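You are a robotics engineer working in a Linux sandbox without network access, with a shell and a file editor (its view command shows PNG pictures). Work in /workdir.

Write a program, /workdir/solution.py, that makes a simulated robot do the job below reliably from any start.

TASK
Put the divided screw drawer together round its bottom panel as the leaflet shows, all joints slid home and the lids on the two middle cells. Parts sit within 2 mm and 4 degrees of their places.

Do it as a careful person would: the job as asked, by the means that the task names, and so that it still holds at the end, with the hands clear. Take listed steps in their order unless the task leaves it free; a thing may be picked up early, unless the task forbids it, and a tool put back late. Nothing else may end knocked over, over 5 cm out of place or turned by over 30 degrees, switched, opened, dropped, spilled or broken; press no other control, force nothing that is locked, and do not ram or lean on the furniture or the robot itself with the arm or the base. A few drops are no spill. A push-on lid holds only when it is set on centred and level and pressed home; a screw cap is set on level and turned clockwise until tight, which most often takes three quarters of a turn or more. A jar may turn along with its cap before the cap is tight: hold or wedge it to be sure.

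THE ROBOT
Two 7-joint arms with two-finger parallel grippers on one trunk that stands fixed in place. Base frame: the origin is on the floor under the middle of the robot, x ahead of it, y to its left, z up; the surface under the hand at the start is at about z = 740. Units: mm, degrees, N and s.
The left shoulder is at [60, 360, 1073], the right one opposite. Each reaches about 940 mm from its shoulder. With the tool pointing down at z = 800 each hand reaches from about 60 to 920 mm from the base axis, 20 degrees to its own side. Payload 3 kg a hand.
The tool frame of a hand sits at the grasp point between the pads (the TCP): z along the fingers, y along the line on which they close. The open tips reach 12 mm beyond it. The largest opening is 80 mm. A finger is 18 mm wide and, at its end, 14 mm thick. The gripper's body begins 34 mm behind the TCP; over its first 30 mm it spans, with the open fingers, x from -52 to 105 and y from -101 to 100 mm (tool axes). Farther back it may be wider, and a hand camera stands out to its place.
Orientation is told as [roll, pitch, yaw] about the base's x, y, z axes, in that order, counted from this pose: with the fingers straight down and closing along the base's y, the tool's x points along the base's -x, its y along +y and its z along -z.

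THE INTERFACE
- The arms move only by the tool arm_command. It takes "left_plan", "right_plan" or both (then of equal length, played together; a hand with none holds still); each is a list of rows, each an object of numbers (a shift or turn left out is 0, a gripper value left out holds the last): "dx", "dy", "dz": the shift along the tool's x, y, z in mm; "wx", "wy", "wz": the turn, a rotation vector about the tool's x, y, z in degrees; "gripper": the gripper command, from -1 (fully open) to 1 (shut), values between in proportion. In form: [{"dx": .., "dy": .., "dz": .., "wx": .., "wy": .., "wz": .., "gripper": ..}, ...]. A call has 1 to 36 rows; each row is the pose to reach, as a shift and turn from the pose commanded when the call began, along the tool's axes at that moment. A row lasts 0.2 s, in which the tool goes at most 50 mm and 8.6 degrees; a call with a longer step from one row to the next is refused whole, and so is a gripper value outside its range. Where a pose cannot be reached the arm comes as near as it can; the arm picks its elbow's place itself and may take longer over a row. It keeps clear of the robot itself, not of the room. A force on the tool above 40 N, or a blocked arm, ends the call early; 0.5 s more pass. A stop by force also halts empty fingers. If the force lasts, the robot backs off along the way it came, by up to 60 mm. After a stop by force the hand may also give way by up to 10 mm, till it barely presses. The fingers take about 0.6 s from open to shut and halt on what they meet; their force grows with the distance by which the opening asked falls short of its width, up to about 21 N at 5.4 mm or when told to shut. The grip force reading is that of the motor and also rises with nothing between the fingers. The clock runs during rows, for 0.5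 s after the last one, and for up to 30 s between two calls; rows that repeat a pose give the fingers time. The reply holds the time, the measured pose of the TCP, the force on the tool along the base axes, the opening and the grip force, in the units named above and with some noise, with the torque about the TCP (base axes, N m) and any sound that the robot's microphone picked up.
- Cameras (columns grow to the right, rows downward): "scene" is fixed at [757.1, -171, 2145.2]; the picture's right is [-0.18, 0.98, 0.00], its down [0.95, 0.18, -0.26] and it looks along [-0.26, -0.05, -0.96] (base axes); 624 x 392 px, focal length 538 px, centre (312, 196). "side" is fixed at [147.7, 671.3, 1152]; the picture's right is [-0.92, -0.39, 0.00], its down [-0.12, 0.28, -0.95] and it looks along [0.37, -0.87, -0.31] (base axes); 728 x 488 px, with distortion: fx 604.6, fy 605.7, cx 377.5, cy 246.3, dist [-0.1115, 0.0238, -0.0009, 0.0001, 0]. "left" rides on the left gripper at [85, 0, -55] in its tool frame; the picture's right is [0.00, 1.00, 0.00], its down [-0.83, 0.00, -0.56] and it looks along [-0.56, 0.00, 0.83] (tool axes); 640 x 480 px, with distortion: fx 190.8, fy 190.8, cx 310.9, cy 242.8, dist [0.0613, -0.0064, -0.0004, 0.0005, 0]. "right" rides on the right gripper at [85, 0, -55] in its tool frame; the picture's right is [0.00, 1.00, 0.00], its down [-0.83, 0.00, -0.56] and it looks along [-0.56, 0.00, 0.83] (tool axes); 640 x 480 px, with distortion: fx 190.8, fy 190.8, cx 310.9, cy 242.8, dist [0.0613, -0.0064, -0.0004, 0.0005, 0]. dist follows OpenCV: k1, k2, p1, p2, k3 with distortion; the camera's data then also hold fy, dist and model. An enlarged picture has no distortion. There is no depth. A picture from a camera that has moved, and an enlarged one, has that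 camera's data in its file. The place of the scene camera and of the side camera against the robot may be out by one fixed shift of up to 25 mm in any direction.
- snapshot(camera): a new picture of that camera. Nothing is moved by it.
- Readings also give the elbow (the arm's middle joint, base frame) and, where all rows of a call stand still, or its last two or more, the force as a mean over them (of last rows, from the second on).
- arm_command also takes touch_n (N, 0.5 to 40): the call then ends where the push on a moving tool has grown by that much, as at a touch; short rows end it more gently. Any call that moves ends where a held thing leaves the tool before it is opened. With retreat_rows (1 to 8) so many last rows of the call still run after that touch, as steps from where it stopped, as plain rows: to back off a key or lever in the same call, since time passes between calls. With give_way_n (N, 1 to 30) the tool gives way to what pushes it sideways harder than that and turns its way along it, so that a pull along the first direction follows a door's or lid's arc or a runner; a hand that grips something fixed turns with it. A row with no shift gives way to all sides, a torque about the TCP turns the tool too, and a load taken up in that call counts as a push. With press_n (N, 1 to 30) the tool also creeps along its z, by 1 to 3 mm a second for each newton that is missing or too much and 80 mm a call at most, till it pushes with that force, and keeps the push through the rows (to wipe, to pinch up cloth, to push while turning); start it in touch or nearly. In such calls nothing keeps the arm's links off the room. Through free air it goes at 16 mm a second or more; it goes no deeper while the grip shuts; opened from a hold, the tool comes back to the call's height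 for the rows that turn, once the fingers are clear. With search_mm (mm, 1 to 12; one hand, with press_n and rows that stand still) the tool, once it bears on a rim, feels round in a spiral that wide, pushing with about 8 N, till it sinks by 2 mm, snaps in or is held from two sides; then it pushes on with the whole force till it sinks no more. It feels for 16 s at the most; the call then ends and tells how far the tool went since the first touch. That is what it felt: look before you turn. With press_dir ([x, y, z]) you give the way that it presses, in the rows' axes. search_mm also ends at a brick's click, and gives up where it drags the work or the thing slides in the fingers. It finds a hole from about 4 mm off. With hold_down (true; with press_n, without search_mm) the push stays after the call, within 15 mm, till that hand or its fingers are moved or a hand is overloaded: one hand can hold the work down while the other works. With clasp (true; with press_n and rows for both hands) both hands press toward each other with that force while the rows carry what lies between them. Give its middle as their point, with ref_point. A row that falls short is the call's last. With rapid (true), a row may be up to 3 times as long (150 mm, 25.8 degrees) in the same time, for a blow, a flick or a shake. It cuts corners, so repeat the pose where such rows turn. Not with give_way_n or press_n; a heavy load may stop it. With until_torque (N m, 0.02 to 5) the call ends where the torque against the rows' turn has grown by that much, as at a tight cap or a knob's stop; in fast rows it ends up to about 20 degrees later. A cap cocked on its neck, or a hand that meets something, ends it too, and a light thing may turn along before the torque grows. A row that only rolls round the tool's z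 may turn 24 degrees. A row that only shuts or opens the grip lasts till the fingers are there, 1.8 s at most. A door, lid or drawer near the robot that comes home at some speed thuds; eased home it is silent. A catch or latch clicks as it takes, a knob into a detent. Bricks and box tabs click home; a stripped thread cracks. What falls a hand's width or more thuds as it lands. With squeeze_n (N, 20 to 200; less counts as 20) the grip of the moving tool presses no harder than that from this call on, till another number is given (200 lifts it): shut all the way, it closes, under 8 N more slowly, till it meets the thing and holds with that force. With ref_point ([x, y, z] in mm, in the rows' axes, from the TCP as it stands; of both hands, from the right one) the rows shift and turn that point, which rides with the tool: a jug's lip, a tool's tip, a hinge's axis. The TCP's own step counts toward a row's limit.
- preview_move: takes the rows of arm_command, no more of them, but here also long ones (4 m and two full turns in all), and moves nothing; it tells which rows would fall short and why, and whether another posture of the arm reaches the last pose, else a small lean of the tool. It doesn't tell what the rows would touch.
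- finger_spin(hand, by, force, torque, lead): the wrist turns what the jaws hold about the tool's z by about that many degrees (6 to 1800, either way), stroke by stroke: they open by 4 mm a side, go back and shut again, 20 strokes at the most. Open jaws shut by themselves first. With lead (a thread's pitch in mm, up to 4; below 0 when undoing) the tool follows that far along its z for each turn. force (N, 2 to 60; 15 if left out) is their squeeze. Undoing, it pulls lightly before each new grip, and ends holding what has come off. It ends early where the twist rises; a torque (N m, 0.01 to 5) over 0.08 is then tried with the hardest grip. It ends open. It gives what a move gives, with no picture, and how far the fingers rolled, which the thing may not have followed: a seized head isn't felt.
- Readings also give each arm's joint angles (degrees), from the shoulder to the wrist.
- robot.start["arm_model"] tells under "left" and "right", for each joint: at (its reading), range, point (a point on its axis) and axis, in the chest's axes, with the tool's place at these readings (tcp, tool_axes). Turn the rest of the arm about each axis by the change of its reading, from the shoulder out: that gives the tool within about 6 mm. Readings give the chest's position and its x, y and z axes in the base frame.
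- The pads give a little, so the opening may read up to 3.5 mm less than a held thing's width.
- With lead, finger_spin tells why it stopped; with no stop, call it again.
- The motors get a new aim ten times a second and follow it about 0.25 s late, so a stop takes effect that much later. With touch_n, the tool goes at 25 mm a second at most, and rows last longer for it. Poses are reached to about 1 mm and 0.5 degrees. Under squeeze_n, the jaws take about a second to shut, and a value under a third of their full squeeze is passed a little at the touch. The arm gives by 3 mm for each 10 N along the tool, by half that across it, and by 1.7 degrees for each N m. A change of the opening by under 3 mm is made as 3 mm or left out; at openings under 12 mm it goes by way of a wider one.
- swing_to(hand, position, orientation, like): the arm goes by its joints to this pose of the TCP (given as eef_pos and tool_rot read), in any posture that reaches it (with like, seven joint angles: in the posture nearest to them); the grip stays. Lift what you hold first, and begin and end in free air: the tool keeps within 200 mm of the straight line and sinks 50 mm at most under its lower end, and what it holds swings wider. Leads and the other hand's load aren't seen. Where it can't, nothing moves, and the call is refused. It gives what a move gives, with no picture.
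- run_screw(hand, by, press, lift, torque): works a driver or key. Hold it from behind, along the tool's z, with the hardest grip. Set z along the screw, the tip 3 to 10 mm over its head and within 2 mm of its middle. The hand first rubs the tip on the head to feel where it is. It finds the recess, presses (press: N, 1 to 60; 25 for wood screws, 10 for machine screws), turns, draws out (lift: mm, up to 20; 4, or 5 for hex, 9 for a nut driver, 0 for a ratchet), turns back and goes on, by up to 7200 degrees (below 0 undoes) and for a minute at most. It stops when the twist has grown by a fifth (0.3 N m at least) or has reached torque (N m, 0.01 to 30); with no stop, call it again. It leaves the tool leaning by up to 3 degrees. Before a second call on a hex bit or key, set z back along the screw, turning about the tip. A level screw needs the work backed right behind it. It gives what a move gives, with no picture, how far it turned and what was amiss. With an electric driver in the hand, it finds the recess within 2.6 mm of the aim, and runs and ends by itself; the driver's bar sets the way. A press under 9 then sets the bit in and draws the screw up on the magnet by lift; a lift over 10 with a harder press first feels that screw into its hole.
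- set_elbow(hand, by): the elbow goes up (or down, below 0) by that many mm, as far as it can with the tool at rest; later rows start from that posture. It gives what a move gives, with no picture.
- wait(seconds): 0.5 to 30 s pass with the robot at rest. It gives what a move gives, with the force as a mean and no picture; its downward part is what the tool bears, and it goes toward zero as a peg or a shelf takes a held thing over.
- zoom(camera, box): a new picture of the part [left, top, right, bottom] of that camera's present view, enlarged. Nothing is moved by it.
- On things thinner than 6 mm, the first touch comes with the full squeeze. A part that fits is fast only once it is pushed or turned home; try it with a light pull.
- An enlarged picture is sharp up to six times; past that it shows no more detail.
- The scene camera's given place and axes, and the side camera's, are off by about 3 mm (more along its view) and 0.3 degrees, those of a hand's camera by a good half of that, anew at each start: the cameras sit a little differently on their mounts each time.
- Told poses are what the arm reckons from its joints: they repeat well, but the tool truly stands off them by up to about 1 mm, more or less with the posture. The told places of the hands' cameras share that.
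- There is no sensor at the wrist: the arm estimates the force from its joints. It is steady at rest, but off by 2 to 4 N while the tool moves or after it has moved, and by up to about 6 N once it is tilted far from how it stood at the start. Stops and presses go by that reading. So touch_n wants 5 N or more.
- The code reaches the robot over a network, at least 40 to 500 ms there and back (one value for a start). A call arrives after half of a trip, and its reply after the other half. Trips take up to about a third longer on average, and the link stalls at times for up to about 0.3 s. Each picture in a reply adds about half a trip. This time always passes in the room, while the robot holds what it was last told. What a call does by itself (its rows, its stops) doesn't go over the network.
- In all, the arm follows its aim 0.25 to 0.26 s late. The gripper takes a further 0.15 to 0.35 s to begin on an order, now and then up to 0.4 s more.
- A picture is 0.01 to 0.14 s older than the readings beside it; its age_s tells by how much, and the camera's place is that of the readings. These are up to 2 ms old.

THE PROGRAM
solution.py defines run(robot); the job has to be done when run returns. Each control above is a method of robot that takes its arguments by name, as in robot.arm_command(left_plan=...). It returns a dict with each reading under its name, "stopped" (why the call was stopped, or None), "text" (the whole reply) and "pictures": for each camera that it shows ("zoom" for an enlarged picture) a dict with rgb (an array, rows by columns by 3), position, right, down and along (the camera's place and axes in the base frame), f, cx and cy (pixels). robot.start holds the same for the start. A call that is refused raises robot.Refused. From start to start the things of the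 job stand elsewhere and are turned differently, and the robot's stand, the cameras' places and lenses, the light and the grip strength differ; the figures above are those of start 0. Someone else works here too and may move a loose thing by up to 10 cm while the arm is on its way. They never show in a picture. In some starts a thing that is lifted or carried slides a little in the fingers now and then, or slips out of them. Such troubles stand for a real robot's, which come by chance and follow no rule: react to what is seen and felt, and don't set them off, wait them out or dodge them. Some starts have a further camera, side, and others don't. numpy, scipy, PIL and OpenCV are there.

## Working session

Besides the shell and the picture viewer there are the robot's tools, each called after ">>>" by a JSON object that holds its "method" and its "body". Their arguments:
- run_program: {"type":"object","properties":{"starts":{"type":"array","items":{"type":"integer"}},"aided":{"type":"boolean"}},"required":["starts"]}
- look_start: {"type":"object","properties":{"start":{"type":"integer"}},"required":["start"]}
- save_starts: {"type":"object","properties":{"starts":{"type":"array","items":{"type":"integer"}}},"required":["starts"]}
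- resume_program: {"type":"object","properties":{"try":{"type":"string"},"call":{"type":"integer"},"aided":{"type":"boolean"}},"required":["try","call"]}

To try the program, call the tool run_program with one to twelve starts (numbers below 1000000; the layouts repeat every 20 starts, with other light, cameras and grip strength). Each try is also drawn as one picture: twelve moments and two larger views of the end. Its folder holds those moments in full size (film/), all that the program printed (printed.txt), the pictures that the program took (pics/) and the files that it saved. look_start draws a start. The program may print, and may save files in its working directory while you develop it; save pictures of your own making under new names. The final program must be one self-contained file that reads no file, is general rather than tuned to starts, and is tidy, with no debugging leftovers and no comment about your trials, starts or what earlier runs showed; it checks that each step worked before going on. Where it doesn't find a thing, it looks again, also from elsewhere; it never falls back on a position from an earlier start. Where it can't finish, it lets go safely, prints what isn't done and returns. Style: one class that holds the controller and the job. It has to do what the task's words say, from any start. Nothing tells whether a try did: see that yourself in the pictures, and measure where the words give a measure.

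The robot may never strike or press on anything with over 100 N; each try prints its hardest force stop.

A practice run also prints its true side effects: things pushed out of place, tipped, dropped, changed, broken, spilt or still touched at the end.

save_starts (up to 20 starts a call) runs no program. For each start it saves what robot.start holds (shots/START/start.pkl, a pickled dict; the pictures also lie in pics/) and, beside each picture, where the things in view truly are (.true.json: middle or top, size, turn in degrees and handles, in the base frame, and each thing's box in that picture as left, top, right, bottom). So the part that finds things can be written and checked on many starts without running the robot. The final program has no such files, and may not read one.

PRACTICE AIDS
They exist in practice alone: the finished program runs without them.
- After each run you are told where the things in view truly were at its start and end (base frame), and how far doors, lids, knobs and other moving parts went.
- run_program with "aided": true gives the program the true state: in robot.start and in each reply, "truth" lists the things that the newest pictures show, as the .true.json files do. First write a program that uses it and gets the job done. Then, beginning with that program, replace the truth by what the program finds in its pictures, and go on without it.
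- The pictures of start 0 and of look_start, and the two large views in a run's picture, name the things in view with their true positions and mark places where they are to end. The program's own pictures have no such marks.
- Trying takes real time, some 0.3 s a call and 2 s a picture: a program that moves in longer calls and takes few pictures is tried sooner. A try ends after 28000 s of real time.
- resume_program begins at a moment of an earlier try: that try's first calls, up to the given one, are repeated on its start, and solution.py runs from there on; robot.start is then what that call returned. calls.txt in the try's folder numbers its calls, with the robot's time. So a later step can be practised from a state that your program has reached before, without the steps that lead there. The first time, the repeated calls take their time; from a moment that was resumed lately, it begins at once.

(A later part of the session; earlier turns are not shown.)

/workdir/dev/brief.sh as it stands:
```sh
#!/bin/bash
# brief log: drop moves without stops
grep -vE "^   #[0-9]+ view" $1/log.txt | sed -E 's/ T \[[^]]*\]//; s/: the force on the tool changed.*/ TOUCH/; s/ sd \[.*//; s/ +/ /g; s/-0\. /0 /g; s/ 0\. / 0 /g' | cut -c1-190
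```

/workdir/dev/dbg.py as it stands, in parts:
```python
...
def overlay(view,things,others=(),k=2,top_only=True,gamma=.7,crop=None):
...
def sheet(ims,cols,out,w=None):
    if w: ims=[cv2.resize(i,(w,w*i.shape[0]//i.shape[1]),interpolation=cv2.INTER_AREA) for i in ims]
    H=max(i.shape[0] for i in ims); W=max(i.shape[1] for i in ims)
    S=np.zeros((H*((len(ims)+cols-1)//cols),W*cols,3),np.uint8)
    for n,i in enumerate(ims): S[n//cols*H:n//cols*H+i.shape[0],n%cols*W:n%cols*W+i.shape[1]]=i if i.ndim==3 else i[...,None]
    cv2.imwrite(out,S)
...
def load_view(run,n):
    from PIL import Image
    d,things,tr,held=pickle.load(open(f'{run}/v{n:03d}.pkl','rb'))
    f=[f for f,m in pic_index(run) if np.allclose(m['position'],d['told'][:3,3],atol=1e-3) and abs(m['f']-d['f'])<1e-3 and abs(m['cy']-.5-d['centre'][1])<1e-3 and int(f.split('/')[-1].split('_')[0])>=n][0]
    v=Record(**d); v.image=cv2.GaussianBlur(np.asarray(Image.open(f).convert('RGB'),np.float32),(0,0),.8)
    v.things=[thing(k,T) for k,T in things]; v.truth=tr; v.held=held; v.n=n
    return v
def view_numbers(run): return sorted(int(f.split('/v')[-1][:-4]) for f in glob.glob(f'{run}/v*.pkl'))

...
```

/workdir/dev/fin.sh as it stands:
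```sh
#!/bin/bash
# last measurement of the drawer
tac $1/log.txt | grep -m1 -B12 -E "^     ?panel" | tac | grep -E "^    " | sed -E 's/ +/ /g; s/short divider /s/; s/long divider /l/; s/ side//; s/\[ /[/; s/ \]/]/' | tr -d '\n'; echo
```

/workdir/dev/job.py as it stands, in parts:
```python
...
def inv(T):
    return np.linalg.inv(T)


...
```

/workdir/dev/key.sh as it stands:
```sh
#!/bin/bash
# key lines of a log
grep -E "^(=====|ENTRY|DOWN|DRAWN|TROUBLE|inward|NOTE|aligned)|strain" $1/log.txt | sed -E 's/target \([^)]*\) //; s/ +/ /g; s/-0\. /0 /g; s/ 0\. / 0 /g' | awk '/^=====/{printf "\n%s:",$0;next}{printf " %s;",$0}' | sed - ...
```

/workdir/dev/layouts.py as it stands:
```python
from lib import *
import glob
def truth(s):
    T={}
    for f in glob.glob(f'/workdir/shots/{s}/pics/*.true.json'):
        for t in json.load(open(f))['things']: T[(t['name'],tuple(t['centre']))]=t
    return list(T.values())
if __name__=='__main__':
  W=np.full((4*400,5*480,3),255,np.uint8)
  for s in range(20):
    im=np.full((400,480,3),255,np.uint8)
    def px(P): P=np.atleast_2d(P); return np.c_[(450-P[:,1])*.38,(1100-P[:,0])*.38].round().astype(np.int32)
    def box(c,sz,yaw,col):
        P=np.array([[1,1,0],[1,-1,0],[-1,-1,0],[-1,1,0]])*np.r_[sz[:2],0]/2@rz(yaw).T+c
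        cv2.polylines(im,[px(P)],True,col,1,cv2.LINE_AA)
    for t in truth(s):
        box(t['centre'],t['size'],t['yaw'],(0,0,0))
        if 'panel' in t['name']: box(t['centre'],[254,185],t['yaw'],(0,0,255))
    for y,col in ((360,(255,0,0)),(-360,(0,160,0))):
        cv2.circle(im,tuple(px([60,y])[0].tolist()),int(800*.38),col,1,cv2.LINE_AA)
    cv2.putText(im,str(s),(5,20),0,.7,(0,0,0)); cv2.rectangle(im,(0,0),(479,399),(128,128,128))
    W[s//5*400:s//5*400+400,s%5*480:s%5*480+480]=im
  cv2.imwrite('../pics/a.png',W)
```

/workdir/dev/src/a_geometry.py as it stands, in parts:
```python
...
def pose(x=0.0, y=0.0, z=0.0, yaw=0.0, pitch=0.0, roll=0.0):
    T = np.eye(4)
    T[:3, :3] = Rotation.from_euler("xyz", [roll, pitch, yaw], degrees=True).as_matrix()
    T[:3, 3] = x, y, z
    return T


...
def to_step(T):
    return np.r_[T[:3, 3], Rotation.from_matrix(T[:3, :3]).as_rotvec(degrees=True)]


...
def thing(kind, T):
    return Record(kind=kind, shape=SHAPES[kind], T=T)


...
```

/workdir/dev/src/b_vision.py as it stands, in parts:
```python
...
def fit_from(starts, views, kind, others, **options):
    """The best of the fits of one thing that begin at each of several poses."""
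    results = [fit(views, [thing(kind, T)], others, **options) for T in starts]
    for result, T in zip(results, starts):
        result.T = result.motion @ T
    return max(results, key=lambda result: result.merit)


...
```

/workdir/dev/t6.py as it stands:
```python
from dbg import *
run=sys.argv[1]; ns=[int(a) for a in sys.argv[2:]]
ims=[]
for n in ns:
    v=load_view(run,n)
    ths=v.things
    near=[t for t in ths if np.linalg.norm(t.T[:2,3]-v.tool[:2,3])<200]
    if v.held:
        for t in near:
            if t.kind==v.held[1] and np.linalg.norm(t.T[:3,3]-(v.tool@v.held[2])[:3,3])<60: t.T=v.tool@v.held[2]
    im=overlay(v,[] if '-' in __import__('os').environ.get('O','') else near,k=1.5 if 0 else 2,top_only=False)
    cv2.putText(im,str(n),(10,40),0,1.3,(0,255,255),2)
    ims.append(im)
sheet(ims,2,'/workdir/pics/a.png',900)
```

```bash
cd /workdir; dev/key.sh runs/019_start5; dev/fin.sh runs/019_start5; dev/brief.sh runs/019_start5 | grep -E "^(fit \[|fit sup|wider|in hand)" | grep -v "'short'\]\|'long'\]\|'side'\]\|'front'\]\|'back'\]\|'panel'\]" | cut -c1-120; cd dev; O=- python t6.py ../runs/019_start5 $(python -c "
from dbg import *
print(*view_numbers('../runs/019_start5')[1:7])")
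```

```text
lid 1: strain 0.10; strain 0.13; aligned [-0.23 -0.13 -0.38 -0.23 -0.04 -0.47]; ENTRY [-0.27 0.08 -4.16 -0.27 0.24 -4.31]; DOWN [-0.25 0.44 0.05 -0.25 0.52 0.14] 0.13;
lid 2: strain 0.09; strain 0.10; aligned [ 0.11 -0.21 -0.04 0.11 -0.18 -0.24]; ENTRY [ 4.3 -4.82 -1.56 4.28 -4.72 -0.13]; strain 0.09; aligned [ 0.02 -0.27 -0.42 0.02 -0.18 -0.47]; ENTRY [ 0 1.15 -3.26 0 1.2 -3.29]; DOWN [-0.22 1.71 -0.27 -0.23 0.85 0.28] 0.07;
 panel [-0.28 -0.38 -0. -0.28 -0.38 0.] front [-0.27 -0.9 0.12 -0.27 -0.67 -0.3] left [-0.28 0.16 0.38 -0.28 0.32 0.37] right [0.22 0.56 0.06 0.21 0.06 -0.17] back [-0.32 -0. -0.24 -0.32 0.29 0.18] s1 [0.11 0.06 0.71 0.11 -0.22 0.08] s2 [0.29 0.4 0.14 0.29 -0.16 0.3] s3 [0.35 0.43 -0.17 0.35 -0.14 -0.06] l1 [-0.64 -0.02 0.07 -0.64 0.31 -0.22] l2 [-0.87 0.22 0.24 -0.87 0.29 -1.11] lid 1 [-0.62 -0.31 -0.05 -0.62 -0.52 -0.33] lid 2 [-0.56 0.64 0.54 -0.57 0.27 -0.03]
fit ['lid'] sup 0.90 m0.90 n167 step [-2.15 -0.04 0 0 0 -0.08]
fit sup 0.77 m0.77 n109 step [ 4.69 1.88 2.49 0.28 -2.93 0.5 ]
wider sup 0.88 m0.87 n99 step [-4.03 1.65 4.35 0.09 2.66 1.63]
in hand [ 0.7 1.79 -0.05 0.09 -3.34 1.61]
fit sup 0.92 m0.92 n100 step [ 0.55 0.35 -0.52 0.46 -0.5 -1.14]
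in hand [ 1.29 2.13 -0.55 0.5 -3.85 0.46]
fit sup 0.92 m0.92 n100 step [-0.13 -0.12 0.05 -0.01 0.01 -0.09]
in hand [ 1.16 2. -0.5 0.49 -3.84 0.36]
fit sup 0.93 m0.93 n100 step [ 0.39 0.3 0.78 0.19 -1.8 0.18]
in hand [ 1.56 2.31 0.32 0.68 -5.63 0.55]
fit ['panel', 'front', 'side', 'side', 'back', 'short', 'short', 'short', 'long', 'long', 'lid'] sup 0.91 m0.91 n5356 st
fit ['lid'] sup 0.89 m0.89 n423 step [ 0.14 -0.3 0.39 0 0.28 0.18]
fit ['lid'] sup 0.91 m0.91 n167 step [ 0.54 2.6 0 0 0. 0.27]
fit sup 0.78 m0.78 n212 step [-1.47 1.94 0.38 -0.2 -0.82 -0.46]
wider sup 0.79 m0.79 n259 step [ 3.7 2.04 -4.29 1.17 -7.35 -0.22]
in hand [-1.63 1.94 -0.02 -0.2 -0.82 -0.43]
fit ['panel', 'front', 'side', 'side', 'back', 'short', 'short', 'short', 'long', 'long', 'lid'] sup 0.90 m0.91 n1256 st
fit sup 0.66 m0.67 n247 step [ 0.37 -0.29 5.43 -1.59 2.12 -0.77]
wider sup 0.82 m0.82 n266 step [ 0.16 -0.28 1.06 0.48 -3.84 0.25]
in hand [ 3.78 1.71 -2.54 0.26 1.34 -0.16]
fit ['panel', 'front', 'side', 'side', 'back', 'short', 'short', 'short', 'long', 'long', 'lid'] sup 0.89 m0.89 n924 ste
fit sup 0.77 m0.77 n216 step [-4.64 -0.05 2.39 -0.49 -2.04 0.04]
in hand [-0.77 1.64 -0.02 -0.22 -0.7 -0.11]
fit sup 0.73 m0.74 n262 step [-0.81 -0.25 0.22 0.86 -0.65 -0.03]
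in hand [-1.58 1.4 0.22 0.64 -1.35 -0.15]
fit ['panel', 'front', 'side', 'side', 'back', 'short', 'short', 'short', 'long', 'long', 'lid'] sup 0.89 m0.89 n1038 st
fit sup 0.82 m0.82 n212 step [ 0.88 0.52 -0.55 -0.68 0.65 -0.07]
in hand [-0.69 1.92 -0.33 -0.05 -0.7 -0.21]
fit sup 0.86 m0.86 n155 step [ 1.39 1.15 -0.65 1.49 -2.61 1.15]
in hand [ 0.67 3.06 -0.96 1.45 -3.3 0.93]
fit ['panel', 'front', 'side', 'side', 'back', 'short', 'short', 'short', 'long', 'long', 'lid', 'lid'] sup 0.84 m0.84 n
fit ['lid'] sup 0.91 m0.91 n408 step [-2.17 0.26 0.25 0 0.63 0.65]
fit ['lid'] sup 0.91 m0.91 n423 step [-0.84 0.15 -0.19 0 0.3 -0.45]
```

View /workdir/runs/019_start5/film.png

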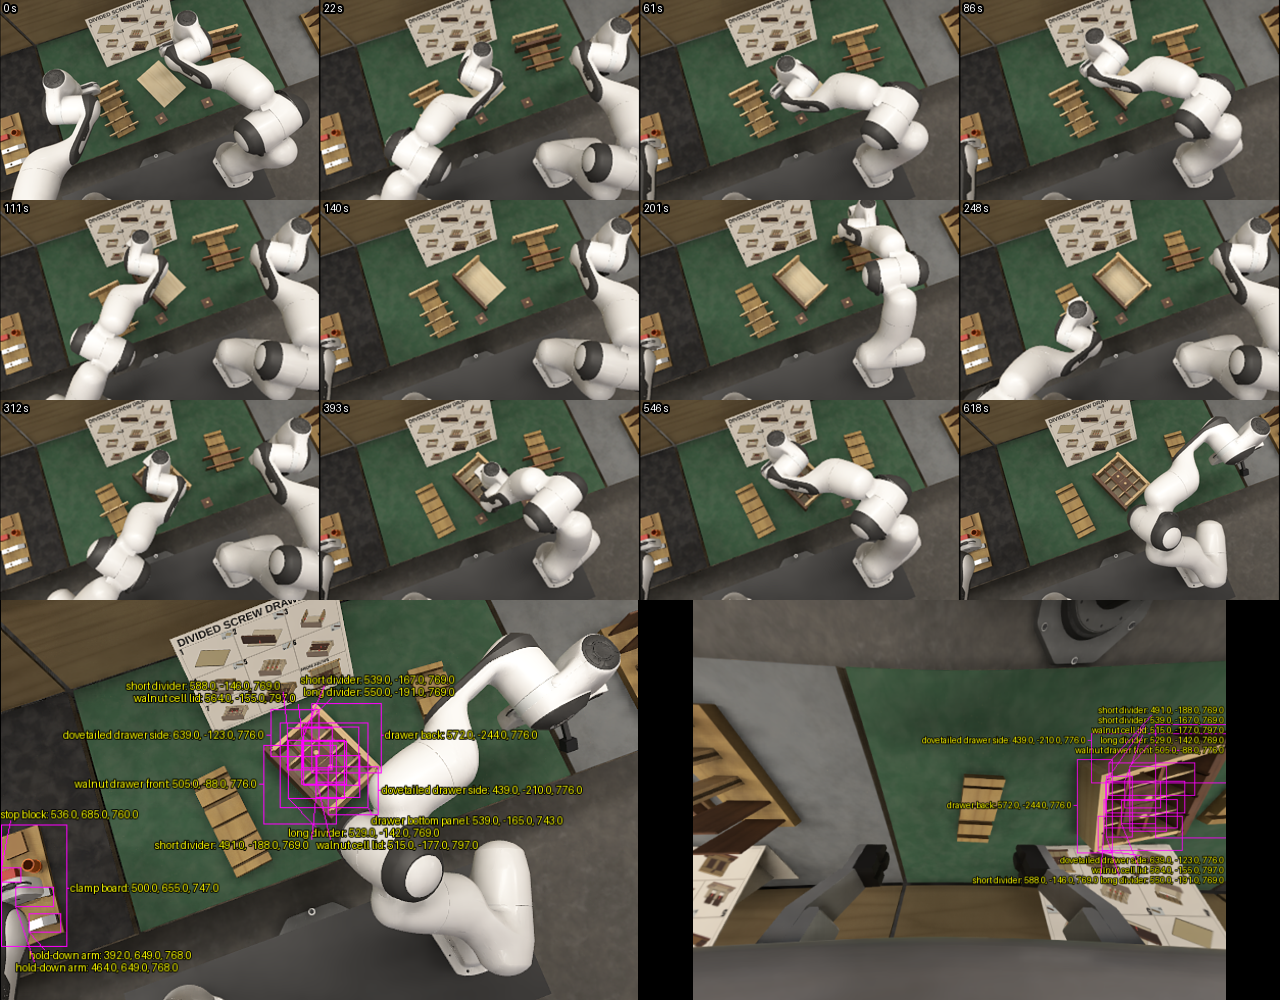

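```bash
cd /workdir/dev; grep -n "view\|in hand" ../runs/019_start5/log.txt | cut -c1-70 | paste - - - | sed -E 's/ +/ /g'; cat > t11.py <<'E'
from dbg import *
run=sys.argv[1]; ims=[]
for n in map(int,sys.argv[2:]):
    v=load_view(run,n); h,kind,grip=v.held
    part=min([t for t in v.things if t.kind==kind],key=lambda t:np.linalg.norm(t.T[:3,3]-(v.tool@grip)[:3,3]))
    r=fit_from([v.tool@pose(x,0,z)@grip for x in (-5,0,5) for z in (-4,0,4)],[v],kind,[],sigma=(9,1.5,9,1.5,9,3),window=(3,1.5,3,0,3,0),frame=v.tool,top_only=False)
    print(n,r.support,to_step(inv(v.tool)@r.T@inv(grip)),r.spread)
    ims.append(overlay(v,[thing(kind,r.T)],top_only=False))
sheet(ims,2,'/workdir/pics/a.png',1000)
E
ls ../runs/019_start5/pics | head -8; ls ../runs/019_start5/v* | tr '\n' ' ' | sed 's/..\/runs\/019_start5\///g'
```

```text
6: #4 view right f1150	22: #12 view right f752	25:in hand [ 0.7 1.79 -0.05 0.09 -3.34 1.61]
26: #13 view right f447	31: #15 view right f752	33:in hand [ 1.29 2.13 -0.55 0.5 -3.85 0.46]
34: #16 view right f399	52: #22 view right f752	54:in hand [ 1.16 2. -0.5 0.49 -3.84 0.36]
58: #24 view right f752	60:in hand [ 1.56 2.31 0.32 0.68 -5.63 0.55]	70: #29 view right f315
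73: #31 view right f303	102: #35 view right f935	118: #43 view right f752
121:in hand [-1.63 1.94 -0.02 -0.2 -0.82 -0.43]	122: #44 view right f354	127: #46 view right f752
130:in hand [ 3.78 1.71 -2.54 0.26 1.34 -0.16]	131: #47 view right f332	149: #53 view right f752
151:in hand [-0.77 1.64 -0.02 -0.22 -0.7 -0.11]	157: #56 view right f752	159:in hand [-1.58 1.4 0.22 0.64 -1.35 -0.15]
160: #57 view right f330	178: #63 view right f752	180:in hand [-0.69 1.92 -0.33 -0.05 -0.7 -0.21]
184: #65 view right f752	186:in hand [ 0.67 3.06 -0.96 1.45 -3.3 0.93]	196: #70 view right f317
199: #72 view right f304		
395_left.json
395_left.png
396_right.json
396_right.png
400_zoom.json
400_zoom.png
409_zoom.json
409_zoom.png
v004.pkl v012.pkl v013.pkl v015.pkl v016.pkl v022.pkl v024.pkl v029.pkl v031.pkl v035.pkl v043.pkl v044.pkl v046.pkl v047.pkl v053.pkl v056.pkl v057.pkl v063.pkl v065.pkl v070.pkl v072.pkl 
```

```bash
cd /workdir/dev; sed -i "s/(v.tool@grip)\[:3,3\]))$/(v.tool@grip)[:3,3]))/" t11.py; python t11.py ../runs/019_start5 12 15 43 46
```

```text
12 0.8769523580693124 [ 0.67  1.77  0.19  0.1  -3.25  1.6 ] [0.57 0.18 0.34 0.47 1.29 0.48]
15 0.9197289049536973 [ 0.97  0.38 -0.76  0.59 -1.31 -1.01] [0.47 0.13 0.4  0.46 1.19 0.48]
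43 0.7821572628717723 [-1.46  2.02  0.41  0.29 -0.77 -0.34] [0.16 0.05 0.2  0.48 0.31 0.19]
46 0.8193122397795124 [ 5.43 -0.22 -2.61  0.56  2.16  0.3 ] [0.13 0.05 0.16 0.29 0.24 0.17]
```

View /workdir/pics/a.png

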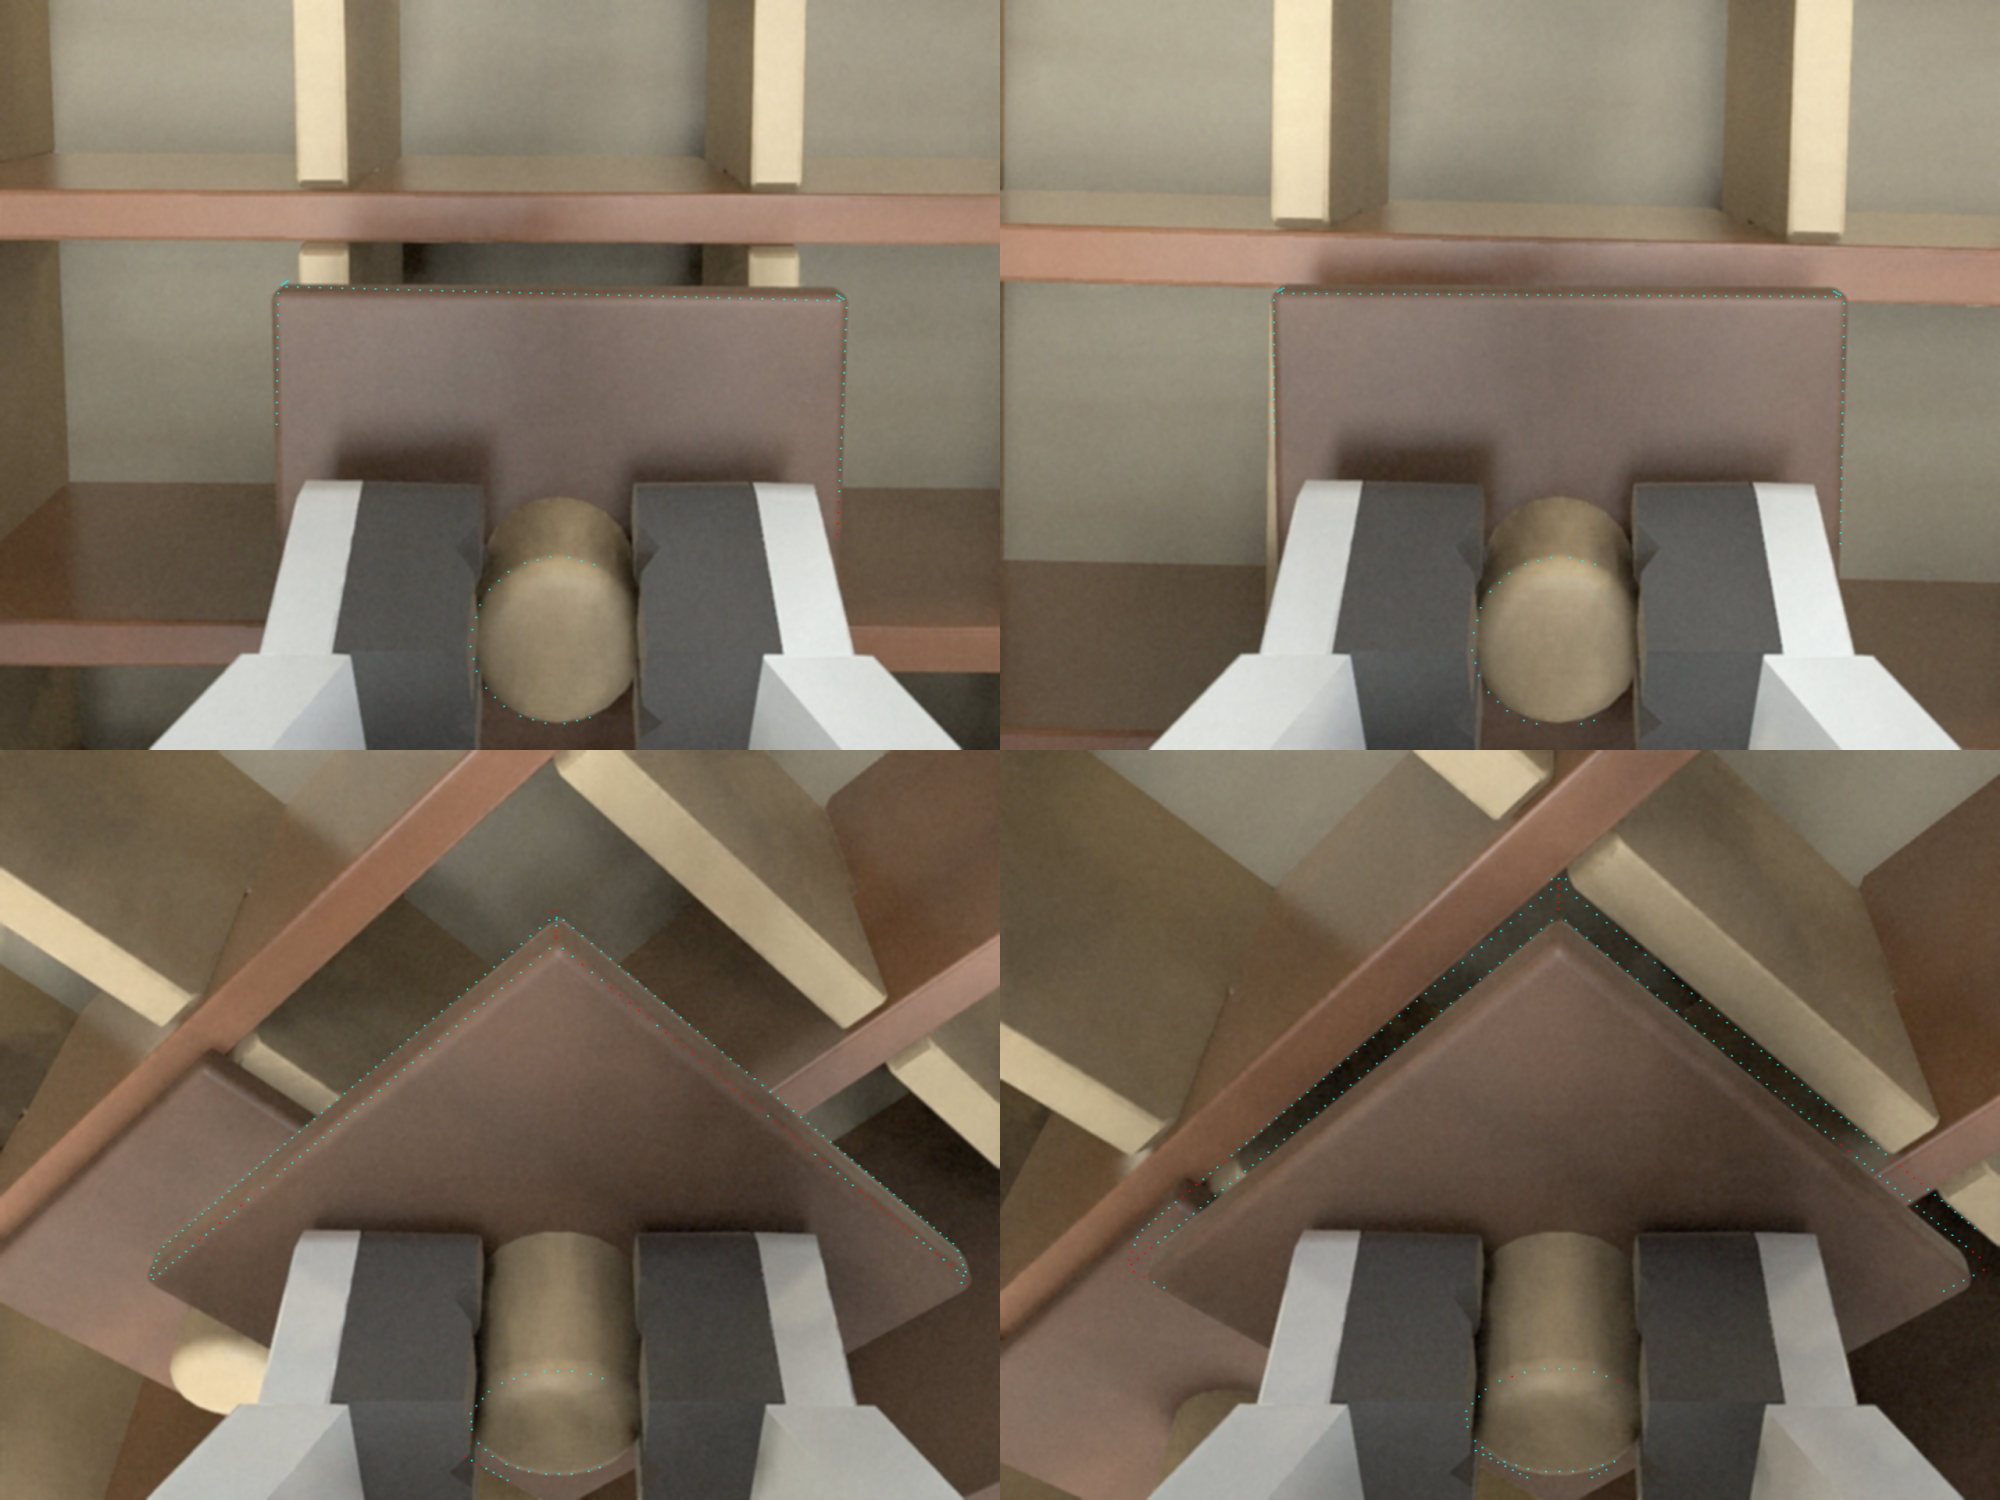

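```bash
cd /workdir/dev; cat t1.py; python - <<'E'
from dbg import *
from PIL import Image
ims=[cv2.imread(f'/workdir/shots/{s}/pics/000_scene.png') for s in (0,2,3,6,10,11,13,15,17)]
sheet(ims,3,'/workdir/pics/a.png',600)
E
```

```text
from dbg import *
from layouts import truth
import time,functools
for s in map(int,sys.argv[1:]):
    V=start_views(s); TT=truth_things(truth(s))
    plans=functools.lru_cache(None)(lambda z: plan_view(V,z))
    t0=time.time(); m=plans(746); 
    allowed=np.zeros(MAP_SHAPE,bool); allowed[80:400,100:720]=True
    for kind,group,yaws,n in (('panel',[thing('panel',pose(z=743))],np.arange(0,180,3),3),('stand4',rack('stand4'),np.arange(0,360,3),3),('stand5',rack('stand5'),np.arange(0,360,3),3),('lid',[thing('lid',pose(z=752.5))],np.arange(0,90,9),4)):
        t0=time.time()
        out=[]
        for sc,T in scan(plans,group,allowed,yaws,n):
            G=[thing(t.kind,T@t.T) for t in group]
            r=fit(V,G,window=(5,5,0,0,0,6 if kind=='lid' else 2.5)); F=r.motion@G[0].T
            tr=min((t for t in TT if t.kind==kind),key=lambda t:np.linalg.norm(t.T[:2,3]-F[:2,3]))
            out.append('sc%.2f sup%.2f n%d d%.1f a%.1f'%(sc,r.support,r.seen,np.linalg.norm(tr.T[:2,3]-F[:2,3]),wrap(yaw_of(F)-yaw_of(tr.T),{'panel':180,'lid':90}.get(kind,360))))
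        print(s,kind,' | '.join(out),'%.1fs'%(time.time()-t0))
```

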